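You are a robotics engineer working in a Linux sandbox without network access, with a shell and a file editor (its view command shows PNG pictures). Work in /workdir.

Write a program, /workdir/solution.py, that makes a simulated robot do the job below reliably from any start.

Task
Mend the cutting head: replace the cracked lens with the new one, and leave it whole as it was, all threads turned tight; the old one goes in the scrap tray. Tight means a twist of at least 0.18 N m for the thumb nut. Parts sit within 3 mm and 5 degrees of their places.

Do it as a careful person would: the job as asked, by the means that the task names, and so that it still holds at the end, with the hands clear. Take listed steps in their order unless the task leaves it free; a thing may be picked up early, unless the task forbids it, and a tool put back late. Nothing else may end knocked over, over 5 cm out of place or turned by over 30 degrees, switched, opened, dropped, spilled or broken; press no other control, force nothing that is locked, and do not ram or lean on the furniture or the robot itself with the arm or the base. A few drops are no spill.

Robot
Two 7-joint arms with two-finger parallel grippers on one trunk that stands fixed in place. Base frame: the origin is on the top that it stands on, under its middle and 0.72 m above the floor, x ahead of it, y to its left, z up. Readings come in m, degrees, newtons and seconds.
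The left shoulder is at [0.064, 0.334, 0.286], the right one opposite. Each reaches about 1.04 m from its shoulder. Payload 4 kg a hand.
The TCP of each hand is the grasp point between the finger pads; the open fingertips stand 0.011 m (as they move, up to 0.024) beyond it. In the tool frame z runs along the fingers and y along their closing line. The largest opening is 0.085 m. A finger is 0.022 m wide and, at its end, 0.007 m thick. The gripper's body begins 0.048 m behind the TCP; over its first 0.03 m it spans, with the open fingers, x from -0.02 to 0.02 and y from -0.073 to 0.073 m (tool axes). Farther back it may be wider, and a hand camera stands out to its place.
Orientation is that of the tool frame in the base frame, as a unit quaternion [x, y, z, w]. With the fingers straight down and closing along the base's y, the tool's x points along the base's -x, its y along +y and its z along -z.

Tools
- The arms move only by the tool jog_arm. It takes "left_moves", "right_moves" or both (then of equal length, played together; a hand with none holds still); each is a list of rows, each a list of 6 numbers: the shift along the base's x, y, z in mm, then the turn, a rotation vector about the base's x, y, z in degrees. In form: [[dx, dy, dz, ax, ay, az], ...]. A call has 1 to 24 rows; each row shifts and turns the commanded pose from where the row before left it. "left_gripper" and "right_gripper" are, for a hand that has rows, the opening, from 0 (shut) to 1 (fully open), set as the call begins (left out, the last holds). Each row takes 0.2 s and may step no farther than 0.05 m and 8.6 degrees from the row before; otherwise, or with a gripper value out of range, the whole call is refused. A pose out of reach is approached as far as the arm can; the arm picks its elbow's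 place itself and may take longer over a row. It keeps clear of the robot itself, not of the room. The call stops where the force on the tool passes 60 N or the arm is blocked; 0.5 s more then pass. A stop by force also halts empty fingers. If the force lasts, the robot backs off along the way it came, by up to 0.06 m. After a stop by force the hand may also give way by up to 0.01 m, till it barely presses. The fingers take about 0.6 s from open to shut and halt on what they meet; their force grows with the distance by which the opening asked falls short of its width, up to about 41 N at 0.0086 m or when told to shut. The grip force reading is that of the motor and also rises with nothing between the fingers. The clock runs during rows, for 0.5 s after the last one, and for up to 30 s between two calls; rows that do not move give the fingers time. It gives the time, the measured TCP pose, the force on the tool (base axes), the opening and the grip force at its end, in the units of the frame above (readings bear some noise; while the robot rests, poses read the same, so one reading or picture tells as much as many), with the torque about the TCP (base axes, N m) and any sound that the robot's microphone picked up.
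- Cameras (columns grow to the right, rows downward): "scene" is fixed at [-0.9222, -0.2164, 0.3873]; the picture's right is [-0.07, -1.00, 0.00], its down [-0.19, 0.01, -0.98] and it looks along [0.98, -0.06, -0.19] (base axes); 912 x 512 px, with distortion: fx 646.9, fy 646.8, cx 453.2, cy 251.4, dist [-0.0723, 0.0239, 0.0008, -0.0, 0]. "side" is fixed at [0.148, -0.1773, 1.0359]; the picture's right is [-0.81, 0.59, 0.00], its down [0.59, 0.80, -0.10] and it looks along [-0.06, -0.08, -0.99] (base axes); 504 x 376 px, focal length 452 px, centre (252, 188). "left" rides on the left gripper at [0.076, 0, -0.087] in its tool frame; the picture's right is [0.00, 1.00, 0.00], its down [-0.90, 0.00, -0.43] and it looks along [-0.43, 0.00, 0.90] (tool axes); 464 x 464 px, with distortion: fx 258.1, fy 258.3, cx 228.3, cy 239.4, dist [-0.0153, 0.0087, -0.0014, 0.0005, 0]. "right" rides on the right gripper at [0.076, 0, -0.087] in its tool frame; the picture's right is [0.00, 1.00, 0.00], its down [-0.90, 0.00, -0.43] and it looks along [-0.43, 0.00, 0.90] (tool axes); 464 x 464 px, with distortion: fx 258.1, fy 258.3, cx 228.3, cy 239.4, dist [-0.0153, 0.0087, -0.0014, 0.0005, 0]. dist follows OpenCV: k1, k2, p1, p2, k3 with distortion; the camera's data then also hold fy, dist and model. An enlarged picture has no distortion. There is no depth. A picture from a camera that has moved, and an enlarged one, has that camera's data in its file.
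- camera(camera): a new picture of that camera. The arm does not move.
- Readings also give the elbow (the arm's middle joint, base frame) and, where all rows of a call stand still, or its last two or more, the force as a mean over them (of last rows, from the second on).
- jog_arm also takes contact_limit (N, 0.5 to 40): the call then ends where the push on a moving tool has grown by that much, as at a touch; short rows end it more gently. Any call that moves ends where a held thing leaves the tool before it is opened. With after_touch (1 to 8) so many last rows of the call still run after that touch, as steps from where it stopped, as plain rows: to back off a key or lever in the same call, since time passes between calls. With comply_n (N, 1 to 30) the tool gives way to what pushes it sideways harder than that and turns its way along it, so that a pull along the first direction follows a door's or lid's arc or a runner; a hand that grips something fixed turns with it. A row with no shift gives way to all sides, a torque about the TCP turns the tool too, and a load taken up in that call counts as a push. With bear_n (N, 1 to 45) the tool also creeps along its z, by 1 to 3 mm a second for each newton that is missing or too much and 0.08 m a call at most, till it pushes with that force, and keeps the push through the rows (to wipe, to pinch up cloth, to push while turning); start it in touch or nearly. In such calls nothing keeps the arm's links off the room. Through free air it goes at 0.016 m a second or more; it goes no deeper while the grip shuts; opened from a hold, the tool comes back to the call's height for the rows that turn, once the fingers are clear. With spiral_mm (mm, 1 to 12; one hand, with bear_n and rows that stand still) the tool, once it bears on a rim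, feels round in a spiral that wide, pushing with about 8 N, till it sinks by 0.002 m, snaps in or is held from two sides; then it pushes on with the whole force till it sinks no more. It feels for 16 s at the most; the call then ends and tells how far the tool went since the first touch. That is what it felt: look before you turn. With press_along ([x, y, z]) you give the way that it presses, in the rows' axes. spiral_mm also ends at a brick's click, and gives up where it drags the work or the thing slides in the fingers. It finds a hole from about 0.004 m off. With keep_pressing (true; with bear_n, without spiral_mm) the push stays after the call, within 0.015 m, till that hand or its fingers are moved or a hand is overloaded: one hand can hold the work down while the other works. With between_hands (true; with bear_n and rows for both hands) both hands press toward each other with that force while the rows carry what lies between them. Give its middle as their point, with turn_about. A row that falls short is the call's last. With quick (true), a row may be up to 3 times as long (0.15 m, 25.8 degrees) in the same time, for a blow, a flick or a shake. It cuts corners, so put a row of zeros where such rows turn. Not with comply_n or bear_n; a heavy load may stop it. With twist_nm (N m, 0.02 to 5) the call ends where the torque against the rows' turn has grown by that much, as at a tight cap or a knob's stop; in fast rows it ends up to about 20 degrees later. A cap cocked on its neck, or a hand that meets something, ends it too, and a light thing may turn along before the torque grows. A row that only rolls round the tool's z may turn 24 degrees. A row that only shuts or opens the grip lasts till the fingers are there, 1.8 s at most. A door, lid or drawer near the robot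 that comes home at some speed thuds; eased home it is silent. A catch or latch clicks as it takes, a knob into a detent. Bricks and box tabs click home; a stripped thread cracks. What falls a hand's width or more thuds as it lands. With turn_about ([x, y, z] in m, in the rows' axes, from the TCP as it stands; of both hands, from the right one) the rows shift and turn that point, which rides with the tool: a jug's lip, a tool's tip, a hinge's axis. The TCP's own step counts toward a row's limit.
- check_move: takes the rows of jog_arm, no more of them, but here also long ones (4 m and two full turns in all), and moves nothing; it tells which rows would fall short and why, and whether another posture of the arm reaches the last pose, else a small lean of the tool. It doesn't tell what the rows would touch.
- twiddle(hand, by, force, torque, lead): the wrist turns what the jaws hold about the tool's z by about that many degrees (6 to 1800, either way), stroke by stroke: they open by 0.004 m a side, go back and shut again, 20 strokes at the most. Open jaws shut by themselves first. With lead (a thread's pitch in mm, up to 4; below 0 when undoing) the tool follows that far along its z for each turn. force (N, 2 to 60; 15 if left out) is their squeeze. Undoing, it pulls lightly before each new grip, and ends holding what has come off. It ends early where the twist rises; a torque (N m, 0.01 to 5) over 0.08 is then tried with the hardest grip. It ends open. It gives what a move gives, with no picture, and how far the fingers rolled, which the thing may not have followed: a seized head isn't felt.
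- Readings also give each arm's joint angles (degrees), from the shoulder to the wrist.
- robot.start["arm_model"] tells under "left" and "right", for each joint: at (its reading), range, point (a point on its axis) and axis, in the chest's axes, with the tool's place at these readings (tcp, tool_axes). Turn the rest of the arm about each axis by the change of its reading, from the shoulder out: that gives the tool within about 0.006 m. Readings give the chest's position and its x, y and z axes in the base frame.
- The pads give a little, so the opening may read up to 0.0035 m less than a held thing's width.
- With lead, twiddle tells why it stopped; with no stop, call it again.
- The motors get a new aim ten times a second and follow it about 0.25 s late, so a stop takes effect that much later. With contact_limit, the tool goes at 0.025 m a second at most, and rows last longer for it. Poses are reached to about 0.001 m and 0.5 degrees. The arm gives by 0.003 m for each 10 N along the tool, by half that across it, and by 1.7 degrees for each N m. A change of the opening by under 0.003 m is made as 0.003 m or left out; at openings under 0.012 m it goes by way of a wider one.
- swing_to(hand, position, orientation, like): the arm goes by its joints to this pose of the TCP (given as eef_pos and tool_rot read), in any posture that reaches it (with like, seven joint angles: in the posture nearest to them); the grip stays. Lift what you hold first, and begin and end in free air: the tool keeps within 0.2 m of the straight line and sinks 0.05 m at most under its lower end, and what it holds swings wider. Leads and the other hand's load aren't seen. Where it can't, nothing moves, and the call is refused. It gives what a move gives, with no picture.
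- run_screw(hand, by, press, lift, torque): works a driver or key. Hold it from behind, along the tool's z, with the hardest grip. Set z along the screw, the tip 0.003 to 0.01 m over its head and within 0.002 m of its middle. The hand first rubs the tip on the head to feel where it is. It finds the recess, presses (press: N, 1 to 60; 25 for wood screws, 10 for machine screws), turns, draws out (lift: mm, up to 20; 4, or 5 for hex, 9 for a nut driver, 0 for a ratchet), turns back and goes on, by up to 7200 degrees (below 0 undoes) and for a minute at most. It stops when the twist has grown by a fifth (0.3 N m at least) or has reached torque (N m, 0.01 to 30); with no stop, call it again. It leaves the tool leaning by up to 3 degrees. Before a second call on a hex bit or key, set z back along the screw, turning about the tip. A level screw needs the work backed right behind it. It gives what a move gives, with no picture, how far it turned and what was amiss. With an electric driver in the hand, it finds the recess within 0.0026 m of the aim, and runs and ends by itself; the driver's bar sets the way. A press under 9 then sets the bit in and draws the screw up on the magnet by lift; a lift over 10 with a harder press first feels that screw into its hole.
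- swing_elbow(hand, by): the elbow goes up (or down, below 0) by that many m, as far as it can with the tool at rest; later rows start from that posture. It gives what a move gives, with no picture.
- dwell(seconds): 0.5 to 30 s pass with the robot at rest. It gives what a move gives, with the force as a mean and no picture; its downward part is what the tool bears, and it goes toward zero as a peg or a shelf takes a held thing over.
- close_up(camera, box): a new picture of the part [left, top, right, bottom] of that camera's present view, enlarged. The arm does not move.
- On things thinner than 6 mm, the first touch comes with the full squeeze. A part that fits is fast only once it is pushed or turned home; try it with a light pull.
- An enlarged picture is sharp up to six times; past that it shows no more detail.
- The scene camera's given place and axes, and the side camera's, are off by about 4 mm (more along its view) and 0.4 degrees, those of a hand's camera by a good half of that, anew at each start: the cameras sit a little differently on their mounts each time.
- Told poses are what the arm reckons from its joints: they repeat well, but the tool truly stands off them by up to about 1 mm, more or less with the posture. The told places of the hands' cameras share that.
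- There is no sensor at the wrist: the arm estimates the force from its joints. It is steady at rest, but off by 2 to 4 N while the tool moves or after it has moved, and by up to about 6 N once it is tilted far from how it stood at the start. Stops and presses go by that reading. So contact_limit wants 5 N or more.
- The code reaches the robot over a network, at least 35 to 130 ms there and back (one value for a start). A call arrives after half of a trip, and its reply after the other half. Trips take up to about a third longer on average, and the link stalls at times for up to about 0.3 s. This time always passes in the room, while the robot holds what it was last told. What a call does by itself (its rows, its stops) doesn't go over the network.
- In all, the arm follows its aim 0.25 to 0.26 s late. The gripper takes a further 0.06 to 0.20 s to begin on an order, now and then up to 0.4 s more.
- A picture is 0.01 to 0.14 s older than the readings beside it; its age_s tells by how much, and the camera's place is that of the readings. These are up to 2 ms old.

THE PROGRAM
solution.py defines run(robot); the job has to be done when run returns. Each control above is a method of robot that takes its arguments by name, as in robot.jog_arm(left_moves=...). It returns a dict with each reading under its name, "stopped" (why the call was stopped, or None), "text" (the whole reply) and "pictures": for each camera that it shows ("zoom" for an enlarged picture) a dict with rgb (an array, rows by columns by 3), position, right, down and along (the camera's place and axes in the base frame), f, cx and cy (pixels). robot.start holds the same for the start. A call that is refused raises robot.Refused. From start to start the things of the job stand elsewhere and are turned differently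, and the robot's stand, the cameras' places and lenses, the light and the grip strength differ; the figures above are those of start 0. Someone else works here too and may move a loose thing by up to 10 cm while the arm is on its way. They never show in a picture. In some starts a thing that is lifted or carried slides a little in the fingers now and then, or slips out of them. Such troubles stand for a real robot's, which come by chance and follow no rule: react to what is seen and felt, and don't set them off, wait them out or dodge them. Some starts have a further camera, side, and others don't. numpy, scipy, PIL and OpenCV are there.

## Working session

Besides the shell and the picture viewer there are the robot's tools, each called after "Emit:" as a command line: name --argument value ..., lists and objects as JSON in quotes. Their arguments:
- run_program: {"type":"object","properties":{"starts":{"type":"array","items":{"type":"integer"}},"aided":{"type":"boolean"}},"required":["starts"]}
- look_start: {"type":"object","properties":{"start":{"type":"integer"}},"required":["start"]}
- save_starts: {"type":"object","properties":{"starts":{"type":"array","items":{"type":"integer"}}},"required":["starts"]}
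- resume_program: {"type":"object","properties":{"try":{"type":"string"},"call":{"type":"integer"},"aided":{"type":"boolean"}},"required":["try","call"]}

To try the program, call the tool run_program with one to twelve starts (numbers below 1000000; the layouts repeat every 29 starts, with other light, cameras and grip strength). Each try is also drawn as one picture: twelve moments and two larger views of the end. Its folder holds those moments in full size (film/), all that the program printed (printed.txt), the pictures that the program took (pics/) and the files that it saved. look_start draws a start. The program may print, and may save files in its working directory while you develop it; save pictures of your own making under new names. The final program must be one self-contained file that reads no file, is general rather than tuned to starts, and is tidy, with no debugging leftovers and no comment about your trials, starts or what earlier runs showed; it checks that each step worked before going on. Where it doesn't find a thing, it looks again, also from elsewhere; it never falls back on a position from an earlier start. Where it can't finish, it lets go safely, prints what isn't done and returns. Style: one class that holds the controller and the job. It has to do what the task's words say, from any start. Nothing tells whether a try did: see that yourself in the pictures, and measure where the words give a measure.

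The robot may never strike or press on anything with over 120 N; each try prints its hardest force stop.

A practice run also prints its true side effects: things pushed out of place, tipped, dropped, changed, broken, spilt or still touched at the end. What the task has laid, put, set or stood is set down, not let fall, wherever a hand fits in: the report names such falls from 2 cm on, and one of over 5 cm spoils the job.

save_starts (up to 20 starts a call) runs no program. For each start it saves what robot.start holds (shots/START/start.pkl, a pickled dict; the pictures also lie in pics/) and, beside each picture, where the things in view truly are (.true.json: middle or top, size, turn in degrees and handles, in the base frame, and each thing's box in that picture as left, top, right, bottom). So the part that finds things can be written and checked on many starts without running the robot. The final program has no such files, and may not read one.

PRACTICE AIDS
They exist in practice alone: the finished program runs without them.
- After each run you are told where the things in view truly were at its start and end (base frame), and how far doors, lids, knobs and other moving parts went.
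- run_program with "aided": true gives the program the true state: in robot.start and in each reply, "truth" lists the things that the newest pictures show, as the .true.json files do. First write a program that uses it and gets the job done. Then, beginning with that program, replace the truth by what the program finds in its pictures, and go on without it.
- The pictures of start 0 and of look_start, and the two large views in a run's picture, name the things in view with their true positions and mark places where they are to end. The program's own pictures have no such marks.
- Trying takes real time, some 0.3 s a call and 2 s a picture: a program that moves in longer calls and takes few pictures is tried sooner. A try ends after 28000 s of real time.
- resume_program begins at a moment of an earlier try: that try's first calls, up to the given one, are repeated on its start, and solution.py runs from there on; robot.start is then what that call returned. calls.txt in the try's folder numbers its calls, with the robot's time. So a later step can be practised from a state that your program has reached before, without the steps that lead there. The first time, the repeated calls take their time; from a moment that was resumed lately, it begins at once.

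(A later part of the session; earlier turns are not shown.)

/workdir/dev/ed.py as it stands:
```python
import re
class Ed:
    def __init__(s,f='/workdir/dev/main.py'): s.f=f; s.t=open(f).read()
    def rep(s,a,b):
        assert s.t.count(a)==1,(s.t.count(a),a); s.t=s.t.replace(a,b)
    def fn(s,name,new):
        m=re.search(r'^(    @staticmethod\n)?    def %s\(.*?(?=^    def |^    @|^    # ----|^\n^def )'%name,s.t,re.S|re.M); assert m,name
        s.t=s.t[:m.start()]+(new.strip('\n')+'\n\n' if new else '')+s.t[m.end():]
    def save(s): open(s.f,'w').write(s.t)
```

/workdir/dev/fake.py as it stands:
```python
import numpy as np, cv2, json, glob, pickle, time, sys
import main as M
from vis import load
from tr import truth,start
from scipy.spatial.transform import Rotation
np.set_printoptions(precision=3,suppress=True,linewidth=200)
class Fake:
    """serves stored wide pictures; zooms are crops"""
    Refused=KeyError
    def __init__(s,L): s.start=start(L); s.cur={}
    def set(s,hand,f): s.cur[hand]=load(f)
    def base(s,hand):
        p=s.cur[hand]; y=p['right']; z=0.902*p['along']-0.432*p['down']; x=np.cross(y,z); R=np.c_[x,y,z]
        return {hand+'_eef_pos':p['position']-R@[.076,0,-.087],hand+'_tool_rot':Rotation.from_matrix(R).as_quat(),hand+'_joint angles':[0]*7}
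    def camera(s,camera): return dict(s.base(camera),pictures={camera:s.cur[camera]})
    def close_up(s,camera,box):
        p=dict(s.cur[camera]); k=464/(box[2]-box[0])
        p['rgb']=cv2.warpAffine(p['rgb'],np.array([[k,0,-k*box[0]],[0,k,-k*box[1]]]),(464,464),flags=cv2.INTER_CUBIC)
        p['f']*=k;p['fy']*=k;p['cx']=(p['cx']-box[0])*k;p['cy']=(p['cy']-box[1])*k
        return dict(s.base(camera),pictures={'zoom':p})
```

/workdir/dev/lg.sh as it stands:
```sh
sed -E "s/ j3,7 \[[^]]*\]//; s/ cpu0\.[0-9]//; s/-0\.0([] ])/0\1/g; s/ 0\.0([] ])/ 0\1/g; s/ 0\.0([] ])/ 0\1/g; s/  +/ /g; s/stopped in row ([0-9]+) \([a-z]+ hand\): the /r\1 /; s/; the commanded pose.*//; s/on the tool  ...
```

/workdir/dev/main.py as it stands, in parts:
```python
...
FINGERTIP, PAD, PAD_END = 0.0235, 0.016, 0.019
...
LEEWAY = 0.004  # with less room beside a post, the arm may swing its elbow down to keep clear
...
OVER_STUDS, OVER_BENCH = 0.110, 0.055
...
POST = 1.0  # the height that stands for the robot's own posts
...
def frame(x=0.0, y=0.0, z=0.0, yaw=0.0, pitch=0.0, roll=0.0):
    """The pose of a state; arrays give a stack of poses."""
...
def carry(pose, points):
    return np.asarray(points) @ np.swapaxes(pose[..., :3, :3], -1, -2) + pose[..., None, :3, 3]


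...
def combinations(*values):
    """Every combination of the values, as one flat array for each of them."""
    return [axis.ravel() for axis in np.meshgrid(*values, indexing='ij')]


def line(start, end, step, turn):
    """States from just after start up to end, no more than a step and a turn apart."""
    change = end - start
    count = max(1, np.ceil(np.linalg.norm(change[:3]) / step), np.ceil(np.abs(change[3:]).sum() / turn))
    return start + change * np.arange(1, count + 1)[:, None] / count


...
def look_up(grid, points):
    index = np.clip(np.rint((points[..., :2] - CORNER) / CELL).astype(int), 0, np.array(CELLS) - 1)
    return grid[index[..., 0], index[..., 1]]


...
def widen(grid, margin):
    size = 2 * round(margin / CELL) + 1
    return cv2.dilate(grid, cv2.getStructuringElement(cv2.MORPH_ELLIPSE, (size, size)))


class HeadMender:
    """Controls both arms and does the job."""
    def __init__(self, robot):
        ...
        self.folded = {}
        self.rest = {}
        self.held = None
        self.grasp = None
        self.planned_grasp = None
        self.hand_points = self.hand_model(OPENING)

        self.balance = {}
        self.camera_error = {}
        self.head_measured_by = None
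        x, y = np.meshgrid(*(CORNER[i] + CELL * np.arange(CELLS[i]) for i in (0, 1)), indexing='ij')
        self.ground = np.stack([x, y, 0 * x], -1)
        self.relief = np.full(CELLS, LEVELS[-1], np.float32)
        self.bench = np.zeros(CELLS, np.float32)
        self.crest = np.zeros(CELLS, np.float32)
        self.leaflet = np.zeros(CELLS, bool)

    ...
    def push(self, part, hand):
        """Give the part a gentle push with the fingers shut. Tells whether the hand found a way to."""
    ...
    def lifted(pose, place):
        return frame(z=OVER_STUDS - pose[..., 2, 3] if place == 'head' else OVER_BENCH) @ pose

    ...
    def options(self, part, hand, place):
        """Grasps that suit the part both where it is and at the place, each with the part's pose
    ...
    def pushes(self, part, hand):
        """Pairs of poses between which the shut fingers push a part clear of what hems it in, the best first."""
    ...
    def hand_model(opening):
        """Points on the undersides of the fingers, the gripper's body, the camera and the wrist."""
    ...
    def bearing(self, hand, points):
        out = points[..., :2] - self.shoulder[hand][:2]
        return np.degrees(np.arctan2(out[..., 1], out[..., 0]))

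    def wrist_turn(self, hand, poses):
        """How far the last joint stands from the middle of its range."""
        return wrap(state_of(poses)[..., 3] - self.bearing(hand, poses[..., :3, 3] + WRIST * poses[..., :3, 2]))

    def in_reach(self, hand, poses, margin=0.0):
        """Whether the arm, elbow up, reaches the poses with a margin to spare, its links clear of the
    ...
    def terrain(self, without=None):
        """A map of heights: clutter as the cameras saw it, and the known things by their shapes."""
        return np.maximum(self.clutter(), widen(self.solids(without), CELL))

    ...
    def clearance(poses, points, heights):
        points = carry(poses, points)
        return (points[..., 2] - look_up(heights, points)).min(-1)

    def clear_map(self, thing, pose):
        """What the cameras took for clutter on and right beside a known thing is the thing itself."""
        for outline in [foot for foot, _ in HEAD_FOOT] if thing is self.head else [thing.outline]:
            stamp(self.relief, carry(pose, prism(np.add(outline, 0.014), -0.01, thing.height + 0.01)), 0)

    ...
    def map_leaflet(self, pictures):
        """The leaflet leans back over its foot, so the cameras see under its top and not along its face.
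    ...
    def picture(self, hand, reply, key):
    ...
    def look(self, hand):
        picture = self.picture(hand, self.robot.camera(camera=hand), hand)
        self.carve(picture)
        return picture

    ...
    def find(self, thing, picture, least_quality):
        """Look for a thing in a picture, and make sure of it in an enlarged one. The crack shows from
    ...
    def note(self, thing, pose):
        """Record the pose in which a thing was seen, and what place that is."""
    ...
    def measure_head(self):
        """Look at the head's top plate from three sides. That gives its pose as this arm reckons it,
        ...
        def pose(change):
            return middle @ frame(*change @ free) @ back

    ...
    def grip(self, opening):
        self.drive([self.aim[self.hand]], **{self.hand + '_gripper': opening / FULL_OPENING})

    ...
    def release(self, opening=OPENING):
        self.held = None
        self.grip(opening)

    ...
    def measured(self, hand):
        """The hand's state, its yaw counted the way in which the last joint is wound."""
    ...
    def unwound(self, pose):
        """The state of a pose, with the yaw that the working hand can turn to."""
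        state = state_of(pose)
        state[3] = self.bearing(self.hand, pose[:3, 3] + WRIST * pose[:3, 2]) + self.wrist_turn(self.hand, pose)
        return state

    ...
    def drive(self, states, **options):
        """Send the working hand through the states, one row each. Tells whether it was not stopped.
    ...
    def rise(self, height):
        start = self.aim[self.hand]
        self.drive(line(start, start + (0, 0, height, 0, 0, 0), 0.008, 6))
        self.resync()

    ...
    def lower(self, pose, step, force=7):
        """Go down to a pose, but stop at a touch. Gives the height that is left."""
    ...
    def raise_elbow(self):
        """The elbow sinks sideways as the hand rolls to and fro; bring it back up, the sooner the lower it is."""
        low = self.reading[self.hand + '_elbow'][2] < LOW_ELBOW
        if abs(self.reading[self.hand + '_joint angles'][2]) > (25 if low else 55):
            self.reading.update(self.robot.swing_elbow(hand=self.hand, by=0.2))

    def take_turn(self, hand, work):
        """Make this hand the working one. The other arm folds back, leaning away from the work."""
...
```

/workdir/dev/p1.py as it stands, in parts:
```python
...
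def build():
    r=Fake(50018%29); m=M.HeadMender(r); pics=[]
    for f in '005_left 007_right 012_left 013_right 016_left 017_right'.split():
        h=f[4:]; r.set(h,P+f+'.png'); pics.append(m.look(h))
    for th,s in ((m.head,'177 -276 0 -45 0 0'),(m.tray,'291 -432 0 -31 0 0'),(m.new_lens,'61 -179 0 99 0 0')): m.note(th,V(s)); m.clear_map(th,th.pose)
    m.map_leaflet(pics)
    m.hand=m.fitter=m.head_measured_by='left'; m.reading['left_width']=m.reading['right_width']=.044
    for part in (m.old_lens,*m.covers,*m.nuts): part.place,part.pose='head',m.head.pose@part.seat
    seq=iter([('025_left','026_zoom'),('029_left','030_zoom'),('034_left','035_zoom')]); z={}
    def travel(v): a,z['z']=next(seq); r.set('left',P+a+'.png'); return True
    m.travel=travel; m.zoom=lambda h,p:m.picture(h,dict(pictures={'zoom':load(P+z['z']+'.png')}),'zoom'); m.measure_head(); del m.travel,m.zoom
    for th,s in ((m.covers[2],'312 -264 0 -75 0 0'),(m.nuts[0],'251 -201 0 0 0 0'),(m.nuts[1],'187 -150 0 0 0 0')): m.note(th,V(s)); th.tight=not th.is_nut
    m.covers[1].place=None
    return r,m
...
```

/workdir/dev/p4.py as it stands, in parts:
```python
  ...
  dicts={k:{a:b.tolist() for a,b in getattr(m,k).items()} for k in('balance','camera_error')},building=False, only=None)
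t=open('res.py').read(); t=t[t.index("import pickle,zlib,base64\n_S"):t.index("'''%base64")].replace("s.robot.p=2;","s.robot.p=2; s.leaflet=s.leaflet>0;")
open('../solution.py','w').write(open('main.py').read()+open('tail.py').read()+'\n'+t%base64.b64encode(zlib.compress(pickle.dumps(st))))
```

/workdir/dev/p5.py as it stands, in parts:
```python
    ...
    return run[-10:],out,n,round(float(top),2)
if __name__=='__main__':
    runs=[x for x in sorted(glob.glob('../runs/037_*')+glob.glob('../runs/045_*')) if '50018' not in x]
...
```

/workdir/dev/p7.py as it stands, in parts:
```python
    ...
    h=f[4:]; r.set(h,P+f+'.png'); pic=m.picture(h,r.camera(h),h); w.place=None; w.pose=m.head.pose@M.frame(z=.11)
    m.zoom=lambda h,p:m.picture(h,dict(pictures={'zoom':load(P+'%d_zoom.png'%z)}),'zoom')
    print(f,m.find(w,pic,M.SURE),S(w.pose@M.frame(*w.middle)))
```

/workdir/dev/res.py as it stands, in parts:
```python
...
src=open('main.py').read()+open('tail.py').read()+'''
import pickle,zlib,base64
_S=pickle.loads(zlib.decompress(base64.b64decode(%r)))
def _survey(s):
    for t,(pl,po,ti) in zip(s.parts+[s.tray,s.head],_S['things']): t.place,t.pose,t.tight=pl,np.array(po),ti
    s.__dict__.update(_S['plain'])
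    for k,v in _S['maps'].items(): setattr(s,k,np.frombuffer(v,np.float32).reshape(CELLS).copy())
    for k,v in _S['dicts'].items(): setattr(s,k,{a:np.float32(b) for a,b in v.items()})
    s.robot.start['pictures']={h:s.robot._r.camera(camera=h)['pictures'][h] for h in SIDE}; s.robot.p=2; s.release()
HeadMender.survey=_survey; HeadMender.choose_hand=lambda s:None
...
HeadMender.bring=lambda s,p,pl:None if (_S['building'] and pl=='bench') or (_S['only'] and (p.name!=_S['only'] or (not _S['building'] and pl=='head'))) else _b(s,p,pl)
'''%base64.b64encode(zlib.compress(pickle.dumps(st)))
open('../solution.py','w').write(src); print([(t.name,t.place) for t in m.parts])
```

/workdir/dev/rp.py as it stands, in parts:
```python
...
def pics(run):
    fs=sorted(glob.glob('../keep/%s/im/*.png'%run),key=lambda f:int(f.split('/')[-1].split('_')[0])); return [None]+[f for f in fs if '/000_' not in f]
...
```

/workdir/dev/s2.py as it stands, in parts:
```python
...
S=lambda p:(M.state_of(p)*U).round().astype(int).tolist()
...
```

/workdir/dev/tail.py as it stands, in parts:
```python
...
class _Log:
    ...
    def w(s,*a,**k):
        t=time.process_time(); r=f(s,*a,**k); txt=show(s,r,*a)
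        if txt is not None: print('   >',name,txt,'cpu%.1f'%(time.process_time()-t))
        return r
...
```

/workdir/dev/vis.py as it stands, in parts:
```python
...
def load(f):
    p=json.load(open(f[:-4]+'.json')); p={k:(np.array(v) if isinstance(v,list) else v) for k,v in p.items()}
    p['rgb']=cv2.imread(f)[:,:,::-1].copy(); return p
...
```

View /tmp/m.png

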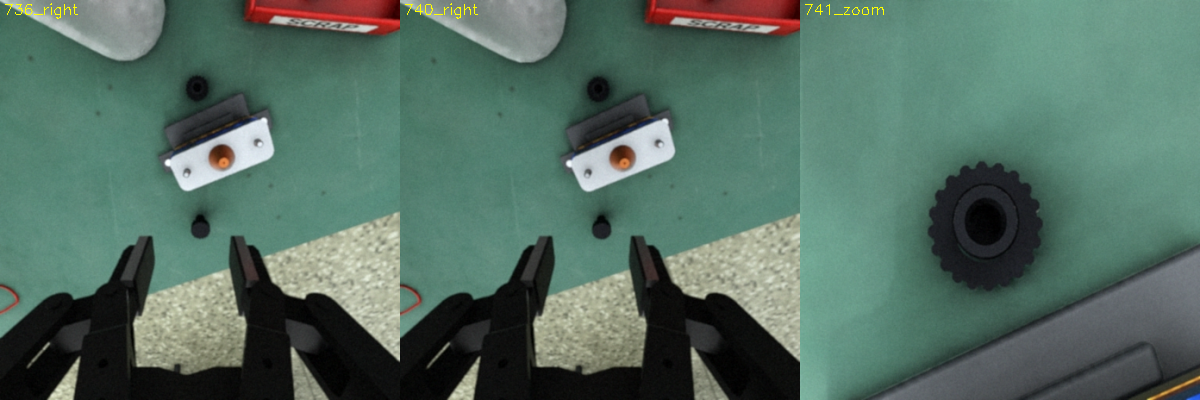

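```bash
cd /workdir/dev; cat > q1.py <<'E'
from s2 import *
P='../keep/047_start50024/im/'
def build():
    r=Fake(50024%29); m=M.HeadMender(r); pics=[]
    for f in '005_left 009_right 012_left 013_right 015_left 016_right'.split():
        h=f[4:]; r.set(h,P+f+'.png'); pics.append(m.look(h))
    for th,s in ((m.head,'220 370 0 90 0 0'),(m.tray,'106 533 0 62 0 0'),(m.new_lens,'339 228 0 4 0 0')): m.note(th,V(s)); m.clear_map(th,th.pose)
    m.map_leaflet(pics)
    m.hand=m.fitter=m.head_measured_by='right'; m.reading['left_width']=m.reading['right_width']=.044
    for part in (m.old_lens,*m.covers,*m.nuts): part.place,part.pose='head',m.head.pose@part.seat
    seq=iter([('025_right','026_zoom'),('029_right','030_zoom'),('034_right','035_zoom')]); z={}
    def travel(v): a,z['z']=next(seq); r.set('right',P+a+'.png'); return True
    m.travel=travel; m.zoom=lambda h,p:m.picture(h,dict(pictures={'zoom':load(P+z['z']+'.png')}),'zoom'); m.measure_head(); del m.travel,m.zoom
    for th,s in ((m.old_lens,'111 546 4 92 0 0'),(m.new_lens,'220 370 36 90 0 0'),(m.nuts[1],'313 312 0 0 0 0')): m.note(th,V(s)); th.tight=not th.is_nut
    m.nuts[0].place=None; m.nuts[0].tight=False
    return r,m
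if __name__=='__main__':
    r,m=build(); w=m.nuts[0]
    for f in (596,615,619,640,644,673,678,698,702,736,740):
        r.set('right',P+'%d_right.png'%f); pic=m.look('right'); w.place=None
        m.zoom=lambda h,p:m.picture(h,dict(pictures={'zoom':load(P+'%d_zoom.png'%(f+1))}),'zoom')
        print(f,'hand',S(M.frame(*m.measured('right')))[:4],m.find(w,pic,M.SURE),S(w.pose@M.frame(*w.middle)),w.place)
        if f in(596,619,644,678):
            for h in M.SIDE:
                o=list(M.itertools.islice(m.options(w,h,'bench'),10)); p=m.pushes(w,h)
                print('   ',h,len(o),[S(p@g) for g,p in o[:3]],'push',len(p),[(S(a)[:5],S(b)[:2]) for a,b in p[:2]])
E
python3 q1.py
```

```text
596 hand [220, 401, 157, 117] True [199, 536, 6, 180, 0, 180] astray
    left 8 [[211, 532, 39, 160, -45, 0], [186, 541, 39, -20, -45, 0], [211, 532, 39, -20, 45, 0]] push 8 [([183, 525, 50, -30, 25], [236, 539]), ([182, 528, 50, 150, -25], [237, 535])]
    right 2 [[205, 525, 39, 120, -45, 0], [205, 525, 39, -60, 45, 0]] push 0 []
615 hand [239, 326, 201, 157] True [158, 373, 7, 179, -3, -179] astray
619 hand [238, 334, 200, 157] True [158, 373, 6, 180, 0, 180] astray
    left 0 [] push 0 []
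    right 0 [] push 8 [([169, 329, 36, 30, 0], [155, 382]), ([169, 329, 48, 30, 0], [155, 382])]
640 hand [238, 333, 200, 157] True [158, 373, 7, 180, -4, -178] astray
644 hand [239, 334, 200, 157] True [158, 373, 7, -180, 0, 178] astray
    left 0 [] push 0 []
    right 0 [] push 8 [([169, 329, 36, 30, 0], [155, 382]), ([169, 329, 48, 30, 0], [155, 382])]
673 hand [238, 332, 200, 157] True [157, 373, 7, -178, -4, 176] astray
678 hand [240, 332, 200, 157] True [157, 373, 7, -180, -4, 179] astray
    left 0 [] push 0 []
    right 0 [] push 8 [([163, 329, 36, 30, 0], [156, 383]), ([173, 315, 36, 0, 0], [159, 368])]
698 hand [239, 333, 200, 157] False [157, 373, 7, -180, -4, 179] None
702 hand [240, 334, 200, 157] True [157, 372, 7, 179, -1, -179] astray
736 hand [239, 334, 200, 157] True [157, 373, 7, 180, -5, -179] astray
740 hand [239, 334, 200, 157] True [158, 373, 6, 180, 0, 180] astray
```

```bash
cd /workdir/dev; cat > q4.py <<'E'
from q1 import *
import zlib,base64
r,m=build(); w=m.nuts[0]; w.pose=V('158 373 0 0 0 0')
st=dict(things=[(t.place,t.pose.tolist(),t.tight) for t in m.parts+[m.tray,m.head]],
  plain=dict(hand='right',fitter='right',head_measured_by='right',folded={'left':float(np.clip(-m.bearing('left',m.head.pose[:3,3]),-25,40))},rest={k:[18,0,0,75,0,105,-8] for k in M.SIDE}),
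  maps={k:getattr(m,k).astype(np.float32).tobytes() for k in('relief','bench','crest','leaflet')},
  dicts={k:{a:b.tolist() for a,b in getattr(m,k).items()} for k in('balance','camera_error')},building=True, only=w.name)
t=open('res.py').read(); t=t[t.index("import pickle,zlib,base64\n_S"):t.index("'''%base64")].replace("s.robot.p=2;","s.robot.p=2; s.leaflet=s.leaflet>0;")
open('../solution.py','w').write(open('main.py').read()+open('tail.py').read()+'\n'+t%base64.b64encode(zlib.compress(pickle.dumps(st))))
E
python3 q4.py
```

```text
(no output)
```

Emit:
resume_program --try "047_start50024" --call 567

```text
start 50024: the program ran to its end; ended at 939 s after 202 calls; force stops 0; side effects: none; picture: runs/048_start50024/film.png
truly, at the start (base frame, m): new lens middle [0.339, 0.228, 0.006], turned 4.0 degrees; spacer plate middle [0.22, 0.37, 0.053], turned 90.0 degrees; window cell middle [0.22, 0.37, 0.064], turned 90.0 degrees; nozzle block middle [0.22, 0.37, 0.086], turned 90.0 degrees; thumb nut middle [0.22, 0.336, 0.101], turned 90.0 degrees; thumb nut middle [0.22, 0.404, 0.101], turned 90.0 degrees; cracked lens middle [0.22, 0.37, 0.042], turned 90.0 degrees; scrap top [0.106, 0.533, 0.004], turned 62.0 degrees; red lead middle [0.32, -0.118, 0.003]; purple lead middle [0.24, -0.118, 0.003]; red plug middle [0.341, -0.226, 0.006], turned 180.0 degrees; red plug middle [0.299, -0.226, 0.006], turned 180.0 degrees; blue lead middle [0.16, -0.118, 0.003]; scrap tray middle [0.106, 0.533, 0.015], turned 62.0 degrees; purple plug middle [0.261, -0.229, 0.006], turned 180.0 degrees
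truly, at the end (base frame, m): new lens middle [0.22, 0.371, 0.042], turned 90.0 degrees; spacer plate middle [0.22, 0.37, 0.053], turned 90.0 degrees; window cell middle [0.22, 0.37, 0.064], turned 90.0 degrees; nozzle block middle [0.22, 0.37, 0.087], turned 90.0 degrees; thumb nut middle [0.313, 0.312, 0.018], turned 116.0 degrees; thumb nut middle [0.158, 0.374, 0.018], turned 89.0 degrees; cracked lens middle [0.111, 0.546, 0.01], turned 92.0 degrees; scrap top [0.106, 0.533, 0.004], turned 62.0 degrees; leaflet middle [-0.127, 0.356, 0.133], turned 89.0 degrees; red plug middle [0.341, -0.226, 0.006], turned 180.0 degrees; red plug middle [0.299, -0.226, 0.006], turned 180.0 degrees; purple plug middle [0.261, -0.229, 0.006], turned 180.0 degrees; purple plug middle [0.219, -0.229, 0.006], turned 180.0 degrees; red lead middle [0.32, -0.118, 0.003]; blue plug middle [0.181, -0.228, 0.007], turned 180.0 degrees; purple lead middle [0.24, -0.118, 0.003]
Not done: the first thumb nut is not on the head; the second thumb nut is not on the head; the first thumb nut is not tight; the second thumb nut is not tight.
```

```bash
cd /workdir; cp dev/main_047.py solution.py; sh dev/lg.sh runs/048_start50024/log.txt | grep -v "> locate" | sed 's/check(first_short<travel)//; s/right hand would fall short//' | cut -c1-190 | head -32
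```

```text
#1 779s r grip<release [238.6 333.6 199.8 157.0 0.3 -0.2] F [1.5 -0.8 0.3] T-0.08 w44.3 e48 head pan, tilt: [31.2, 63.1]
 > search first thumb nut cpu1.5
 > approach first thumb nut -> head via None grasp 
#5 782s r follow<travel [239.1 332.6 199.8 157.2 0 0.2] F [-1.0 -0.3 -0.2] T-0.02 w44.3 e48 head pan, tilt: [31.2, 63.1]
 > search first thumb nut cpu1.7
 > approach first thumb nut -> head via None grasp 
#8 786s r grip<push [239.1 332.7 199.9 157.2 0 0.2] F [-1.0 -0.2 -0.4] T-0.03 w0.0 e48 head pan, tilt: [31.2, 63.1]
#9  14 rows: : row 12, 13, 14 (row 12: the arm would meet the robot's body; short by 0.02 m and 0 degrees; no clear posture reaches the last pose from here; it does with the tool turned by [
#10  14 rows: : row 12, 13, 14 (row 12: the arm would meet the robot's body; short by 0.021 m and 0 degrees; no clear posture reaches the last pose from here; it does with the tool turned by
#11  14 rows: : row 12, 13, 14 (row 12: the arm would meet the robot's body; short by 0.014 m and 0 degrees; no clear posture reaches the last pose from here; it does with the tool turned by
#12  14 rows: : row 12, 13, 14 (row 12: the arm would meet the robot's body; short by 0.014 m and 0 degrees; no clear posture reaches the last pose from here; it does with the tool turned by
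#13  14 rows: : row 12, 13, 14 (row 12: the arm would meet the robot's body; short by 0.014 m and 0 degrees; no clear posture reaches the last pose from here; it does with the tool turned by
#14  14 rows: : row 12, 13, 14 (row 12: the arm would meet the robot's body; short by 0.014 m and 0 degrees; no clear posture reaches the last pose from here; it does with the tool turned by
#15  14 rows: : row 12, 13, 14 (row 12: the arm would meet the robot's body; short by 0.018 m and 0 degrees; no clear posture reaches the last pose from here; it does with the tool turned by
#16  14 rows: : row 12, 13, 14 (row 12: the arm would meet the robot's body; short by 0.018 m and 0 degrees; no clear posture reaches the last pose from here; it does with the tool turned by
 > travel FAILED [163.3 328.8 90.5 30.0 0 0]
#18 791s r follow<travel [172.6 315.0 118.0 0.3 -0.2 -0.1] F [-0.8 -0.1 -0.2] T-0.01 w0.0 e51 head pan, tilt: [31.2, 63.1]
#19 792s r follow<travel [173.2 314.2 90.5 0.3 -0.2 -0.2] F [0.1 -0.2 -1.5] T0.04 w0.0 e50 head pan, tilt: [31.2, 63.1]
#20 795s r lower<push [172.8 315.5 35.1 -0.2 -0.2 -0.1] F [0.2 -2.3 -0.6] T0.05 w0.0 e47 head pan, tilt: [31.2, 63.1]
#21 796s r push<<genexpr> [171.9 320.1 34.5 -0.2 -0.2 -0.2] F [1.9 -0.8 -0.1] T-0.01 w0.0 e47 right hand out of reach, approached as far as the arm can: row 2 (row 2: the arm would meet the 
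#22 800s r rise<push [172.2 320.4 145.8 -0.2 -0.2 -0.1] F [-2.5 -1.7 0] T-0.13 w0.0 e51 head pan, tilt: [31.2, 63.1]
#23 801s r grip<release [172.1 320.3 145.6 -0.2 -0.2 -0.1] F [-2.5 -1.8 0.1] T-0.14 w44.3 e51 head pan, tilt: [31.2, 63.1]
 > push first thumb nut right True
#25 806s r follow<travel [238.0 330.3 199.6 157.2 0.3 0.2] F [-0.8 -0.7 -0.3] T0.02 w44.3 e48 head pan, tilt: [31.2, 63.1]
 > search first thumb nut cpu1.6
 > approach first thumb nut -> head via None grasp 
#29 808s r follow<travel [238.9 333.8 199.9 156.9 0 -0.1] F [-0.9 -1.5 -0.9] T0.07 w44.3 e48 head pan, tilt: [31.2, 63.1]
 > search first thumb nut cpu1.6
 > approach first thumb nut -> head via None grasp 
#32 812s r grip<push [238.9 333.9 199.8 156.9 0 -0.1] F [-0.9 -1.4 -0.9] T0.07 w0.0 e48 head pan, tilt: [31.2, 63.1]
#33  14 rows: : row 12, 13, 14 (row 12: the arm would meet the robot's body; short by 0.004 m and 0 degrees; no clear posture reaches the last pose from here; it does with the tool turned by
#34  14 rows: : row 12, 13, 14 (row 12: the arm would meet the robot's body; short by 0.004 m and 0 degrees; no clear posture reaches the last pose from here; it does with the tool turned by
```

```bash
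cd /workdir/dev; cat > e_.py <<'E'
from ed import Ed
e=Ed()
e.rep("np.arange(0, 360, 30), [0, 25, -25])","np.arange(0, 360, 30), [0, 12, -12, 25, -25])")
e.rep("""        cost = back + tip - 2 * np.minimum(gap, 0.04) + 0.0001 * np.abs(self.wrist_turn(hand, start))
""","""        cost = back + tip - 2 * np.minimum(gap, 0.04) + 0.0001 * np.abs(self.wrist_turn(hand, start))
        for margin, poses in itertools.product((0.01, 0.016, 0.022), (start, (start + end) / 2, end)):
            cost[good] += 0.03 * (self.clearance(poses[good], shut, widen(others * (others == POST), margin)) < 0)
""")
e.rep("""    def pushes(self, part, hand):
        \"\"\"Pairs of poses between which the shut fingers push a part clear of what hems it in, the best first.\"\"\"
""","""    def pushes(self, part, hand):
        \"\"\"Pairs of poses between which the shut fingers push a part clear of what hems it in, the best first.
        Those that pass close by a post rank low, as the robot may cut them short.\"\"\"
""")
e.rep("for tries_left in range(12, -1, -1):","for tries_left in range(20, -1, -1):")
e.save()
E
python3 e_.py; cat > q2.py <<'E'
from q1 import *
r,m=build(); w=m.nuts[0]; m.note(w,V('158 373 35 180 0 180'))
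t=time.time(); p=m.pushes(w,'right'); print(round(time.time()-t,1),[(S(a)[:5],S(b)[:2]) for a,b in p])
for y in (290,310,330,350,400,420,440):
    m.note(w,V('158 %d 35 180 0 180'%y)); print(y,[len(list(m.options(w,h,'bench'))) for h in M.SIDE],[(S(a)[:5],S(b)[:2]) for a,b in m.pushes(w,'right')[:1]])
E
python3 q2.py
```

```text
0.3 [([170, 330, 36, 30, 0], [155, 383]), ([170, 330, 48, 30, 0], [155, 383]), ([170, 330, 48, 0, 0], [155, 383]), ([164, 328, 48, 30, 0], [157, 383]), ([166, 314, 36, 30, 0], [159, 368]), ([174, 315, 48, 30, 0], [159, 368]), ([158, 328, 48, 30, 0], [158, 383]), ([158, 313, 36, 30, 0], [158, 368])]
290 [4, 10] [([161, 315, 28, 0, 0], [154, 260])]
310 [3, 6] [([161, 335, 36, 0, 0], [154, 280])]
330 [0, 2] [([171, 360, 36, 0, 0], [150, 310])]
350 [0, 0] [([180, 311, 36, 30, 0], [153, 359])]
400 [2, 0] [([147, 340, 49, -30, 12], [161, 393])]
420 [7, 0] [([145, 352, 49, -30, 12], [159, 405])]
440 [2, 0] [([175, 453, 50, 120, -25], [148, 405])]
```

```bash
cd /workdir/dev; grep -o "it does with the tool turned by[^)]*" ../runs/048_start50024/log.txt | sort | uniq -c | sort -rn | head -4 | cut -c1-120; sed -i 's/\[0, 12, -12, 25, -25\])/[0, 6, -6, 12, -12, 25, -25])/' main.py; python3 q2.py | head -1; cat > q3.py <<'E'
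from q1 import *
r,m=build(); w=m.nuts[0]; m.note(w,V('158 373 35 180 0 180')); H=m.terrain(without=w); pts=m.hand_model(0)
for pitch in (6,12,25):
  for y in (330,360,385,420):
    p=M.frame(.16,y/1e3,.024+.011*np.sin(np.radians(pitch)),0,pitch)@M.frame(z=M.FINGERTIP); c=M.carry(p,pts); g=c[:,2]-M.look_up(H,c)
    print(pitch,y,m.in_reach('right',p,.006),round(g.min(),3),pts[g.argmin()],end=' | ')
  print()
E
python3 q3.py
```

```text
     51 it does with the tool turned by [13.0, 8.0, 0.0] degrees about the base axes
     32 it does with the tool turned by [11.0, 11.0, 0.0] degrees about the base axes
     18 it does with the tool turned by [13.0, 7.0, 0.0] degrees about the base axes
0.6 [([170, 330, 36, 30, 0], [155, 383]), ([170, 330, 48, 30, 0], [155, 383]), ([170, 330, 48, 0, 0], [155, 383]), ([164, 328, 48, 30, 0], [157, 383]), ([166, 314, 36, 30, 0], [159, 368]), ([174, 315, 48, 30, 0], [159, 368]), ([174, 315, 48, 0, 0], [159, 368]), ([167, 306, 36, 30, 0], [160, 360])]
6 330 True 0.011 [0.05  0.024 0.072] | 6 360 True 0.01 [0.061 0.005 0.072] | 6 385 False 0.01 [ 0.061 -0.024  0.072] | 6 420 False 0.02 [ 0.05  -0.024  0.072] | 
12 330 True 0.008 [0.04  0.024 0.072] | 12 360 True 0.006 [0.05  0.005 0.072] | 12 385 False 0.006 [ 0.05  -0.024  0.072] | 12 420 False 0.017 [ 0.04  -0.024  0.072] | 
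25 330 True -0.008 [0.025 0.03  0.062] | 25 360 False -0.008 [0.025 0.    0.062] | 25 385 False -0.008 [ 0.025 -0.03   0.062] | 25 420 False -0.008 [ 0.025 -0.059  0.062] | 
```

```bash
cd /workdir/dev; cat > e_.py <<'E'
from ed import Ed
e=Ed()
e.rep("angle, back, tip, yaw, pitch = combinations(","angle, back, tip, yaw, pitch, roll = combinations(")
e.rep("[0, 6, -6, 12, -12, 25, -25])","[0, 10, -10, 25, -25], [0, 12, -12])")
e.rep(".T, tip, yaw, pitch) @ frame(z=FINGERTIP)",".T, tip, yaw, pitch, roll) @ frame(z=FINGERTIP)")
e.rep("""        cost = back + tip - 2 * np.minimum(gap, 0.04) + 0.0001 * np.abs(self.wrist_turn(hand, start))
""","""        cost = back + tip - 2 * np.minimum(gap, 0.04) + 0.0001 * (np.abs(self.wrist_turn(hand, start)) + 8 * abs(roll))
""")
e.save()
E
python3 e_.py; sed -i 's/S(a)\[:5\]/S(a)/g' q2.py; python3 q2.py | cut -c1-260; python3 q4.py
```

```text
1.3 [([170, 330, 36, 30, 0, 0], [155, 383]), ([171, 399, 47, 0, 0, 12], [150, 348]), ([164, 392, 47, 0, 0, 12], [150, 339]), ([164, 328, 36, 30, 0, 0], [157, 383]), ([167, 336, 47, 0, 0, 12], [152, 389]), ([171, 336, 49, 0, 10, 12], [156, 389]), ([161, 343, 47
290 [4, 10] [([161, 315, 28, 0, 0, 0], [154, 260])]
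310 [3, 6] [([161, 335, 36, 0, 0, 0], [154, 280])]
330 [0, 2] [([171, 360, 36, 0, 0, 0], [150, 310])]
350 [0, 0] [([176, 326, 47, 30, 0, 12], [142, 370])]
400 [2, 0] [([159, 369, 37, 150, -10, -12], [159, 424])]
420 [7, 0] [([176, 433, 49, 150, -25, -12], [149, 385])]
440 [2, 0] [([175, 453, 50, 120, -25, 0], [148, 405])]
```

Emit:
resume_program --try "047_start50024" --call 567

```text
start 50024: the program ran to its end; ended at 1065 s after 227 calls; force stops 0; side effects: none; picture: runs/049_start50024/film.png
truly, at the start (base frame, m): new lens middle [0.339, 0.228, 0.006], turned 4.0 degrees; spacer plate middle [0.22, 0.37, 0.053], turned 90.0 degrees; window cell middle [0.22, 0.37, 0.064], turned 90.0 degrees; nozzle block middle [0.22, 0.37, 0.086], turned 90.0 degrees; thumb nut middle [0.22, 0.336, 0.101], turned 90.0 degrees; thumb nut middle [0.22, 0.404, 0.101], turned 90.0 degrees; cracked lens middle [0.22, 0.37, 0.042], turned 90.0 degrees; scrap top [0.106, 0.533, 0.004], turned 62.0 degrees; red lead middle [0.32, -0.118, 0.003]; purple lead middle [0.24, -0.118, 0.003]; red plug middle [0.341, -0.226, 0.006], turned 180.0 degrees; red plug middle [0.299, -0.226, 0.006], turned 180.0 degrees; blue lead middle [0.16, -0.118, 0.003]; scrap tray middle [0.106, 0.533, 0.015], turned 62.0 degrees; purple plug middle [0.261, -0.229, 0.006], turned 180.0 degrees
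truly, at the end (base frame, m): new lens middle [0.22, 0.371, 0.042], turned 90.0 degrees; spacer plate middle [0.22, 0.37, 0.053], turned 90.0 degrees; window cell middle [0.22, 0.37, 0.064], turned 90.0 degrees; nozzle block middle [0.22, 0.37, 0.087], turned 90.0 degrees; thumb nut middle [0.313, 0.312, 0.018], turned 116.0 degrees; thumb nut middle [0.158, 0.374, 0.018], turned 89.0 degrees; cracked lens middle [0.111, 0.546, 0.01], turned 92.0 degrees; scrap top [0.106, 0.533, 0.004], turned 62.0 degrees; leaflet middle [-0.127, 0.356, 0.133], turned 89.0 degrees; red plug middle [0.341, -0.226, 0.006], turned 180.0 degrees; red plug middle [0.299, -0.226, 0.006], turned 180.0 degrees; purple plug middle [0.261, -0.229, 0.006], turned 180.0 degrees; purple plug middle [0.219, -0.229, 0.006], turned 180.0 degrees; red lead middle [0.32, -0.118, 0.003]; blue plug middle [0.181, -0.228, 0.007], turned 180.0 degrees; purple lead middle [0.24, -0.118, 0.003]
Not done: the first thumb nut is not on the head; the second thumb nut is not on the head; the first thumb nut is not tight; the second thumb nut is not tight.
```

```bash
cd /workdir; cp dev/main_047.py solution.py; sh dev/lg.sh runs/049_start50024/log.txt | grep "> [apsm]\|> tr\|push\|^The\|^Stop\|leant" | grep -v "> search" | sed 's/head pan.*\]//' | cut -c1-140 | head -32
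```

```text
 > approach first thumb nut -> head via None grasp 
 > approach first thumb nut -> head via None grasp 
#8 787s r grip<push [239.4 332.3 199.3 157.0 0 0.2] F [-2.2 -1.9 -1.2] T-0.05 w0.0 e48 
 > travel FAILED [169.1 329.2 90.5 30.0 0 0]
 > travel FAILED [163.9 343.6 102.0 0 0 12.0]
#28 797s r lower<push [178.9 309.8 29.9 30.3 -10.1 12.0] F [-1.6 -4.0 2.4] T0.05 w0.0 e53 
#29 798s r push<<genexpr> [178.8 310.3 29.8 30.3 -10.1 12.0] F [-1.0 -4.2 2.9] T0.10 w0.0 e53 STOP  r3 force 
#30 801s r rise<push [178.6 310.7 139.2 30.3 -10.2 11.9] F [1.1 -1.5 -0.4] T0.05 w0.0 e58 
 > push first thumb nut right True cpu1.4
 > approach first thumb nut -> head via None grasp 
 > approach first thumb nut -> head via None grasp 
#40 815s r grip<push [238.1 332.1 200.4 156.9 0 0] F [-0.7 -0.8 2.8] T0.07 w0.0 e48 
 > travel FAILED [169.1 329.3 90.5 30.0 0 0]
 > travel FAILED [163.9 343.7 102.0 0 0 12.0]
#53 824s r lower<push [179.8 310.9 30.2 30.3 -10.1 12.0] F [-0.3 -2.0 1.1] T0.21 w0.0 e53 STOP  r11 force 
#54 826s r push<<genexpr> [178.5 313.8 31.1 30.3 -10.1 12.0] F [-1.6 -0.3 -0.4] T0.10 w0.0 e53 STOP  r3 force 
#55 829s r rise<push [178.3 314.0 141.0 30.3 -10.1 12.0] F [0.5 -2.8 -0.3] T0.08 w0.0 e58 
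 > push first thumb nut right True cpu1.5
 > approach first thumb nut -> head via None grasp 
 > approach first thumb nut -> head via None grasp 
#65 842s r grip<push [238.1 331.1 199.8 156.7 0.2 0.1] F [-0.6 -0.8 0.1] T-0.02 w0.0 e48 
#68 851s r lower<push [170.0 328.5 36.4 30.0 0.1 0.1] F [-0.2 -1.4 2.0] T0.18 w0.0 e47 
#69 852s r push<<genexpr> [170.0 328.6 36.7 30.0 0.2 0.3] F [-0.3 -1.1 1.8] T0.19 w0.0 e47 right hand out of reach, approached as far as the
#70 856s r rise<push [170.3 329.3 146.3 30.0 -0.1 -0.3] F [0.4 -1.7 -0.5] T-0.05 w0.0 e50 
 > push first thumb nut right True cpu1.2
 > approach first thumb nut -> head via None grasp 
 > approach first thumb nut -> head via None grasp 
#80 869s r grip<push [239.2 330.7 199.3 156.9 0.1 0] F [0.0 0.5 -0.5] T-0.06 w0.0 e48 
 > travel FAILED [169.2 329.4 90.5 30.0 0 0]
 > travel FAILED [164.1 343.8 102.0 0 0 12.0]
#100 880s r lower<push [179.0 312.4 30.5 30.2 -9.9 12.1] F [-0.8 -3.1 2.6] T0.26 w0.0 e53 
#101 881s r push<<genexpr> [177.7 312.4 30.5 30.2 -9.7 12.1] F [-0.7 -2.9 2.3] T0.15 w0.0 e53 STOP  r3 force 
```

```bash
cd /workdir/dev; cat > e_.py <<'E'
from ed import Ed
e=Ed()
e.rep('''    def travel(self, goal, then=None, leeway=0.0):
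        """Go to a pose by up to three straight legs that keep clear of everything, provided that the pose
        `then` is in reach from there, with leeway toward the nearest post. Tells whether there was such a way."""
        self.raise_elbow()
        start, end, onward = self.aim[self.hand], self.unwound(goal), []
        if then is not None:
            toward = min(self.posts - then[:2, 3], key=np.linalg.norm)
            onward = [self.unwound(frame(*toward * shift / np.linalg.norm(toward)) @ then) for shift in (0, leeway)]
''','''    def with_leeway(self, pose, leeway):
        """A pose, and the same so much nearer to the nearest post."""
        toward = min(self.posts - pose[:2, 3], key=np.linalg.norm)
        return pose, frame(*toward * leeway / np.linalg.norm(toward)) @ pose

    def travel(self, goal, then=()):
        """Go to a pose by up to three straight legs that keep clear of everything, provided that the poses
        `then` are in reach from there. Tells whether there was such a way."""
        self.raise_elbow()
        start, end, onward = self.aim[self.hand], self.unwound(goal), [self.unwound(pose) for pose in then]
''')
e.rep('''                    if self.travel(self.lifted(pose, part.place) @ grasp, pose @ grasp, LEEWAY * (part.misses < 2)):
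''','''                    below = self.with_leeway(pose @ grasp, LEEWAY * (part.misses < 2))
                    if self.travel(self.lifted(pose, part.place) @ grasp, below):
''')
e.rep('''                         if self.travel(self.lifted(goal, place) @ grasp, goal @ grasp, leeway)), None)
''','''                         if self.travel(self.lifted(goal, place) @ grasp, self.with_leeway(goal @ grasp, leeway))),
                        None)
''')
e.fn('push','''    def push(self, part, hand):
        """Give the part a gentle push with the fingers shut. Tells whether the hand found a way to."""
        pushes = self.pushes(part, hand)
        if not pushes:
            return False
        self.take_turn(hand, part.pose)
        self.grip(0)
        way = next((way for way in pushes if self.travel(self.lifted(way[0], 'bench'), way[:-1])), None)
        if way is not None:
            part.pushed_from.append(way[0, :2, 3])
            if self.lower(way[0], 0.005) < 0.003:
                self.drive(line(self.aim[hand], self.unwound(way[-1]), 0.005, 6), contact_limit=8)
            self.rise(2 * OVER_BENCH)
        self.release()
        return way is not None
''')
e.rep('''        """Pairs of poses between which the shut fingers push a part clear of what hems it in, the best first.
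        Those that pass close by a post rank low, as the robot may cut them short."""
''','''        """Rows of poses along which the shut fingers push a part clear of what hems it in, the best first.
        Those that pass close by a post rank low, as do those that have been tried."""
''')
e.rep('''        return [(start[k], end[k]) for k in np.flatnonzero(good)[np.argsort(cost[good])][:24:3]]
''','''        for place in part.pushed_from:
            cost += 0.05 * (np.linalg.norm(start[:, :2, 3] - place, axis=1) < 0.02)
        return [np.linspace(start[k], end[k], 5) for k in np.flatnonzero(good)[np.argsort(cost[good])][:40:2]]
''')
e.rep('''Misses count the failed grasps, and
        balks how often a hand that held it found no way to a place."""''','''Misses count the failed grasps, and
        balks how often a hand that held it found no way to a place."""''')
e.rep("misses=0, balks=Counter())","misses=0, balks=Counter(), pushed_from=[])")
e.save()
E
python3 e_.py; grep -n "self.travel(" main.py | cut -c1-130; awk 'length>120' main.py | wc -l; python3 q4.py
```

```text
289:        self.travel(self.station(self.hand, 0))
358:                    if self.travel(self.lifted(pose, part.place) @ grasp, below):
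395:        way = next((way for way in pushes if self.travel(self.lifted(way[0], 'bench'), way[:-1])), None)
431:                         if self.travel(self.lifted(goal, place) @ grasp, self.with_leeway(goal @ grasp, leeway))),
498:        if any(self.travel(view) for view in self.views(self.tray.pose[:3, 3], 0.2, 0.06, 0.04)):
1153:                if (view is None or self.travel(view)) and self.find(thing, self.look(hand), least_quality):
1256:            if self.travel(view):
1594:        if self.hand and not self.travel(self.station(self.hand, 0)):
0
```

Emit:
resume_program --try "047_start50024" --call 567

```text
start 50024: the program ran to its end; ended at 1166 s after 320 calls; force stops 0; side effects: none; picture: runs/050_start50024/film.png
truly, at the start (base frame, m): new lens middle [0.339, 0.228, 0.006], turned 4.0 degrees; spacer plate middle [0.22, 0.37, 0.053], turned 90.0 degrees; window cell middle [0.22, 0.37, 0.064], turned 90.0 degrees; nozzle block middle [0.22, 0.37, 0.086], turned 90.0 degrees; thumb nut middle [0.22, 0.336, 0.101], turned 90.0 degrees; thumb nut middle [0.22, 0.404, 0.101], turned 90.0 degrees; cracked lens middle [0.22, 0.37, 0.042], turned 90.0 degrees; scrap top [0.106, 0.533, 0.004], turned 62.0 degrees; red lead middle [0.32, -0.118, 0.003]; purple lead middle [0.24, -0.118, 0.003]; red plug middle [0.341, -0.226, 0.006], turned 180.0 degrees; red plug middle [0.299, -0.226, 0.006], turned 180.0 degrees; blue lead middle [0.16, -0.118, 0.003]; scrap tray middle [0.106, 0.533, 0.015], turned 62.0 degrees; purple plug middle [0.261, -0.229, 0.006], turned 180.0 degrees
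truly, at the end (base frame, m): new lens middle [0.22, 0.371, 0.042], turned 90.0 degrees; spacer plate middle [0.22, 0.37, 0.053], turned 90.0 degrees; window cell middle [0.22, 0.37, 0.064], turned 90.0 degrees; nozzle block middle [0.22, 0.37, 0.087], turned 90.0 degrees; thumb nut middle [0.313, 0.312, 0.018], turned 116.0 degrees; thumb nut middle [0.22, 0.404, 0.101], turned 92.0 degrees; cracked lens middle [0.111, 0.546, 0.01], turned 92.0 degrees; scrap top [0.106, 0.533, 0.004], turned 62.0 degrees
Not done: the second thumb nut is not on the head; the second thumb nut is not tight.
```

```bash
cd /workdir; cp dev/main_047.py solution.py; sh dev/lg.sh runs/050_start50024/log.txt | grep "> [apsm]\|lower<push\|push<\|^The\|^Stop\|leant" | grep -v "> search\|via None" | sed 's/head pan.*\]//' | cut -c1-130 | head -30
```

```text
#57 800s r lower<push [164.8 392.2 48.3 0.2 9.9 12.1] F [-1.3 -2.0 0.5] T-0.03 w0.0 e46 
#58 803s r push<<genexpr> [157.8 338.7 48.6 0.2 9.8 12.2] F [2.5 -0.6 1.1] T0.07 w0.0 e51 
 > push first thumb nut right True cpu1.8
 > approach first thumb nut -> head via bench grasp [13.4 0 -4.4 180.0 45.0 180.0]
 > pick first thumb nut True
 > put first thumb nut bench now astray
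 > approach first thumb nut -> head via bench grasp [-15.6 0 39.7 0 -55.0 0]
 > pick first thumb nut True
 > put first thumb nut bench now astray
 > measure_head [219.7 370.3 0 89.6 0 0] cam [-1.5 -4.2 -3.7]
 > approach first thumb nut -> head via head grasp [3.3 0 44.5 0 12.0 0] cpu1.0
 > pick first thumb nut False
 > approach first thumb nut -> head via head grasp [3.3 0 44.5 0 12.0 0]
 > pick first thumb nut True
The first thumb nut has slipped out of the fingers.
 > put first thumb nut head now None
 > approach first thumb nut -> head via head grasp [3.3 0 44.5 0 12.0 0]
 > pick first thumb nut True
 > measure_grasp [3.3 -0.3 43.7 0 12.0 0]
 > screw True idle 0.06
The first thumb nut is turned down with 0.25 N m.
 > put first thumb nut head now head
```

```bash
cd /workdir; cp dev/main.py dev/main_051.py; cp dev/main.py solution.py; python3 -m py_compile solution.py && echo ok; grep -n "truth\|open(\|imwrite\|pickle" solution.py; grep -c "^class " solution.py; ls runs | grep -c "start500\(3[6-9]\|4[0-7]\)"
```

```text
ok
1
0
```

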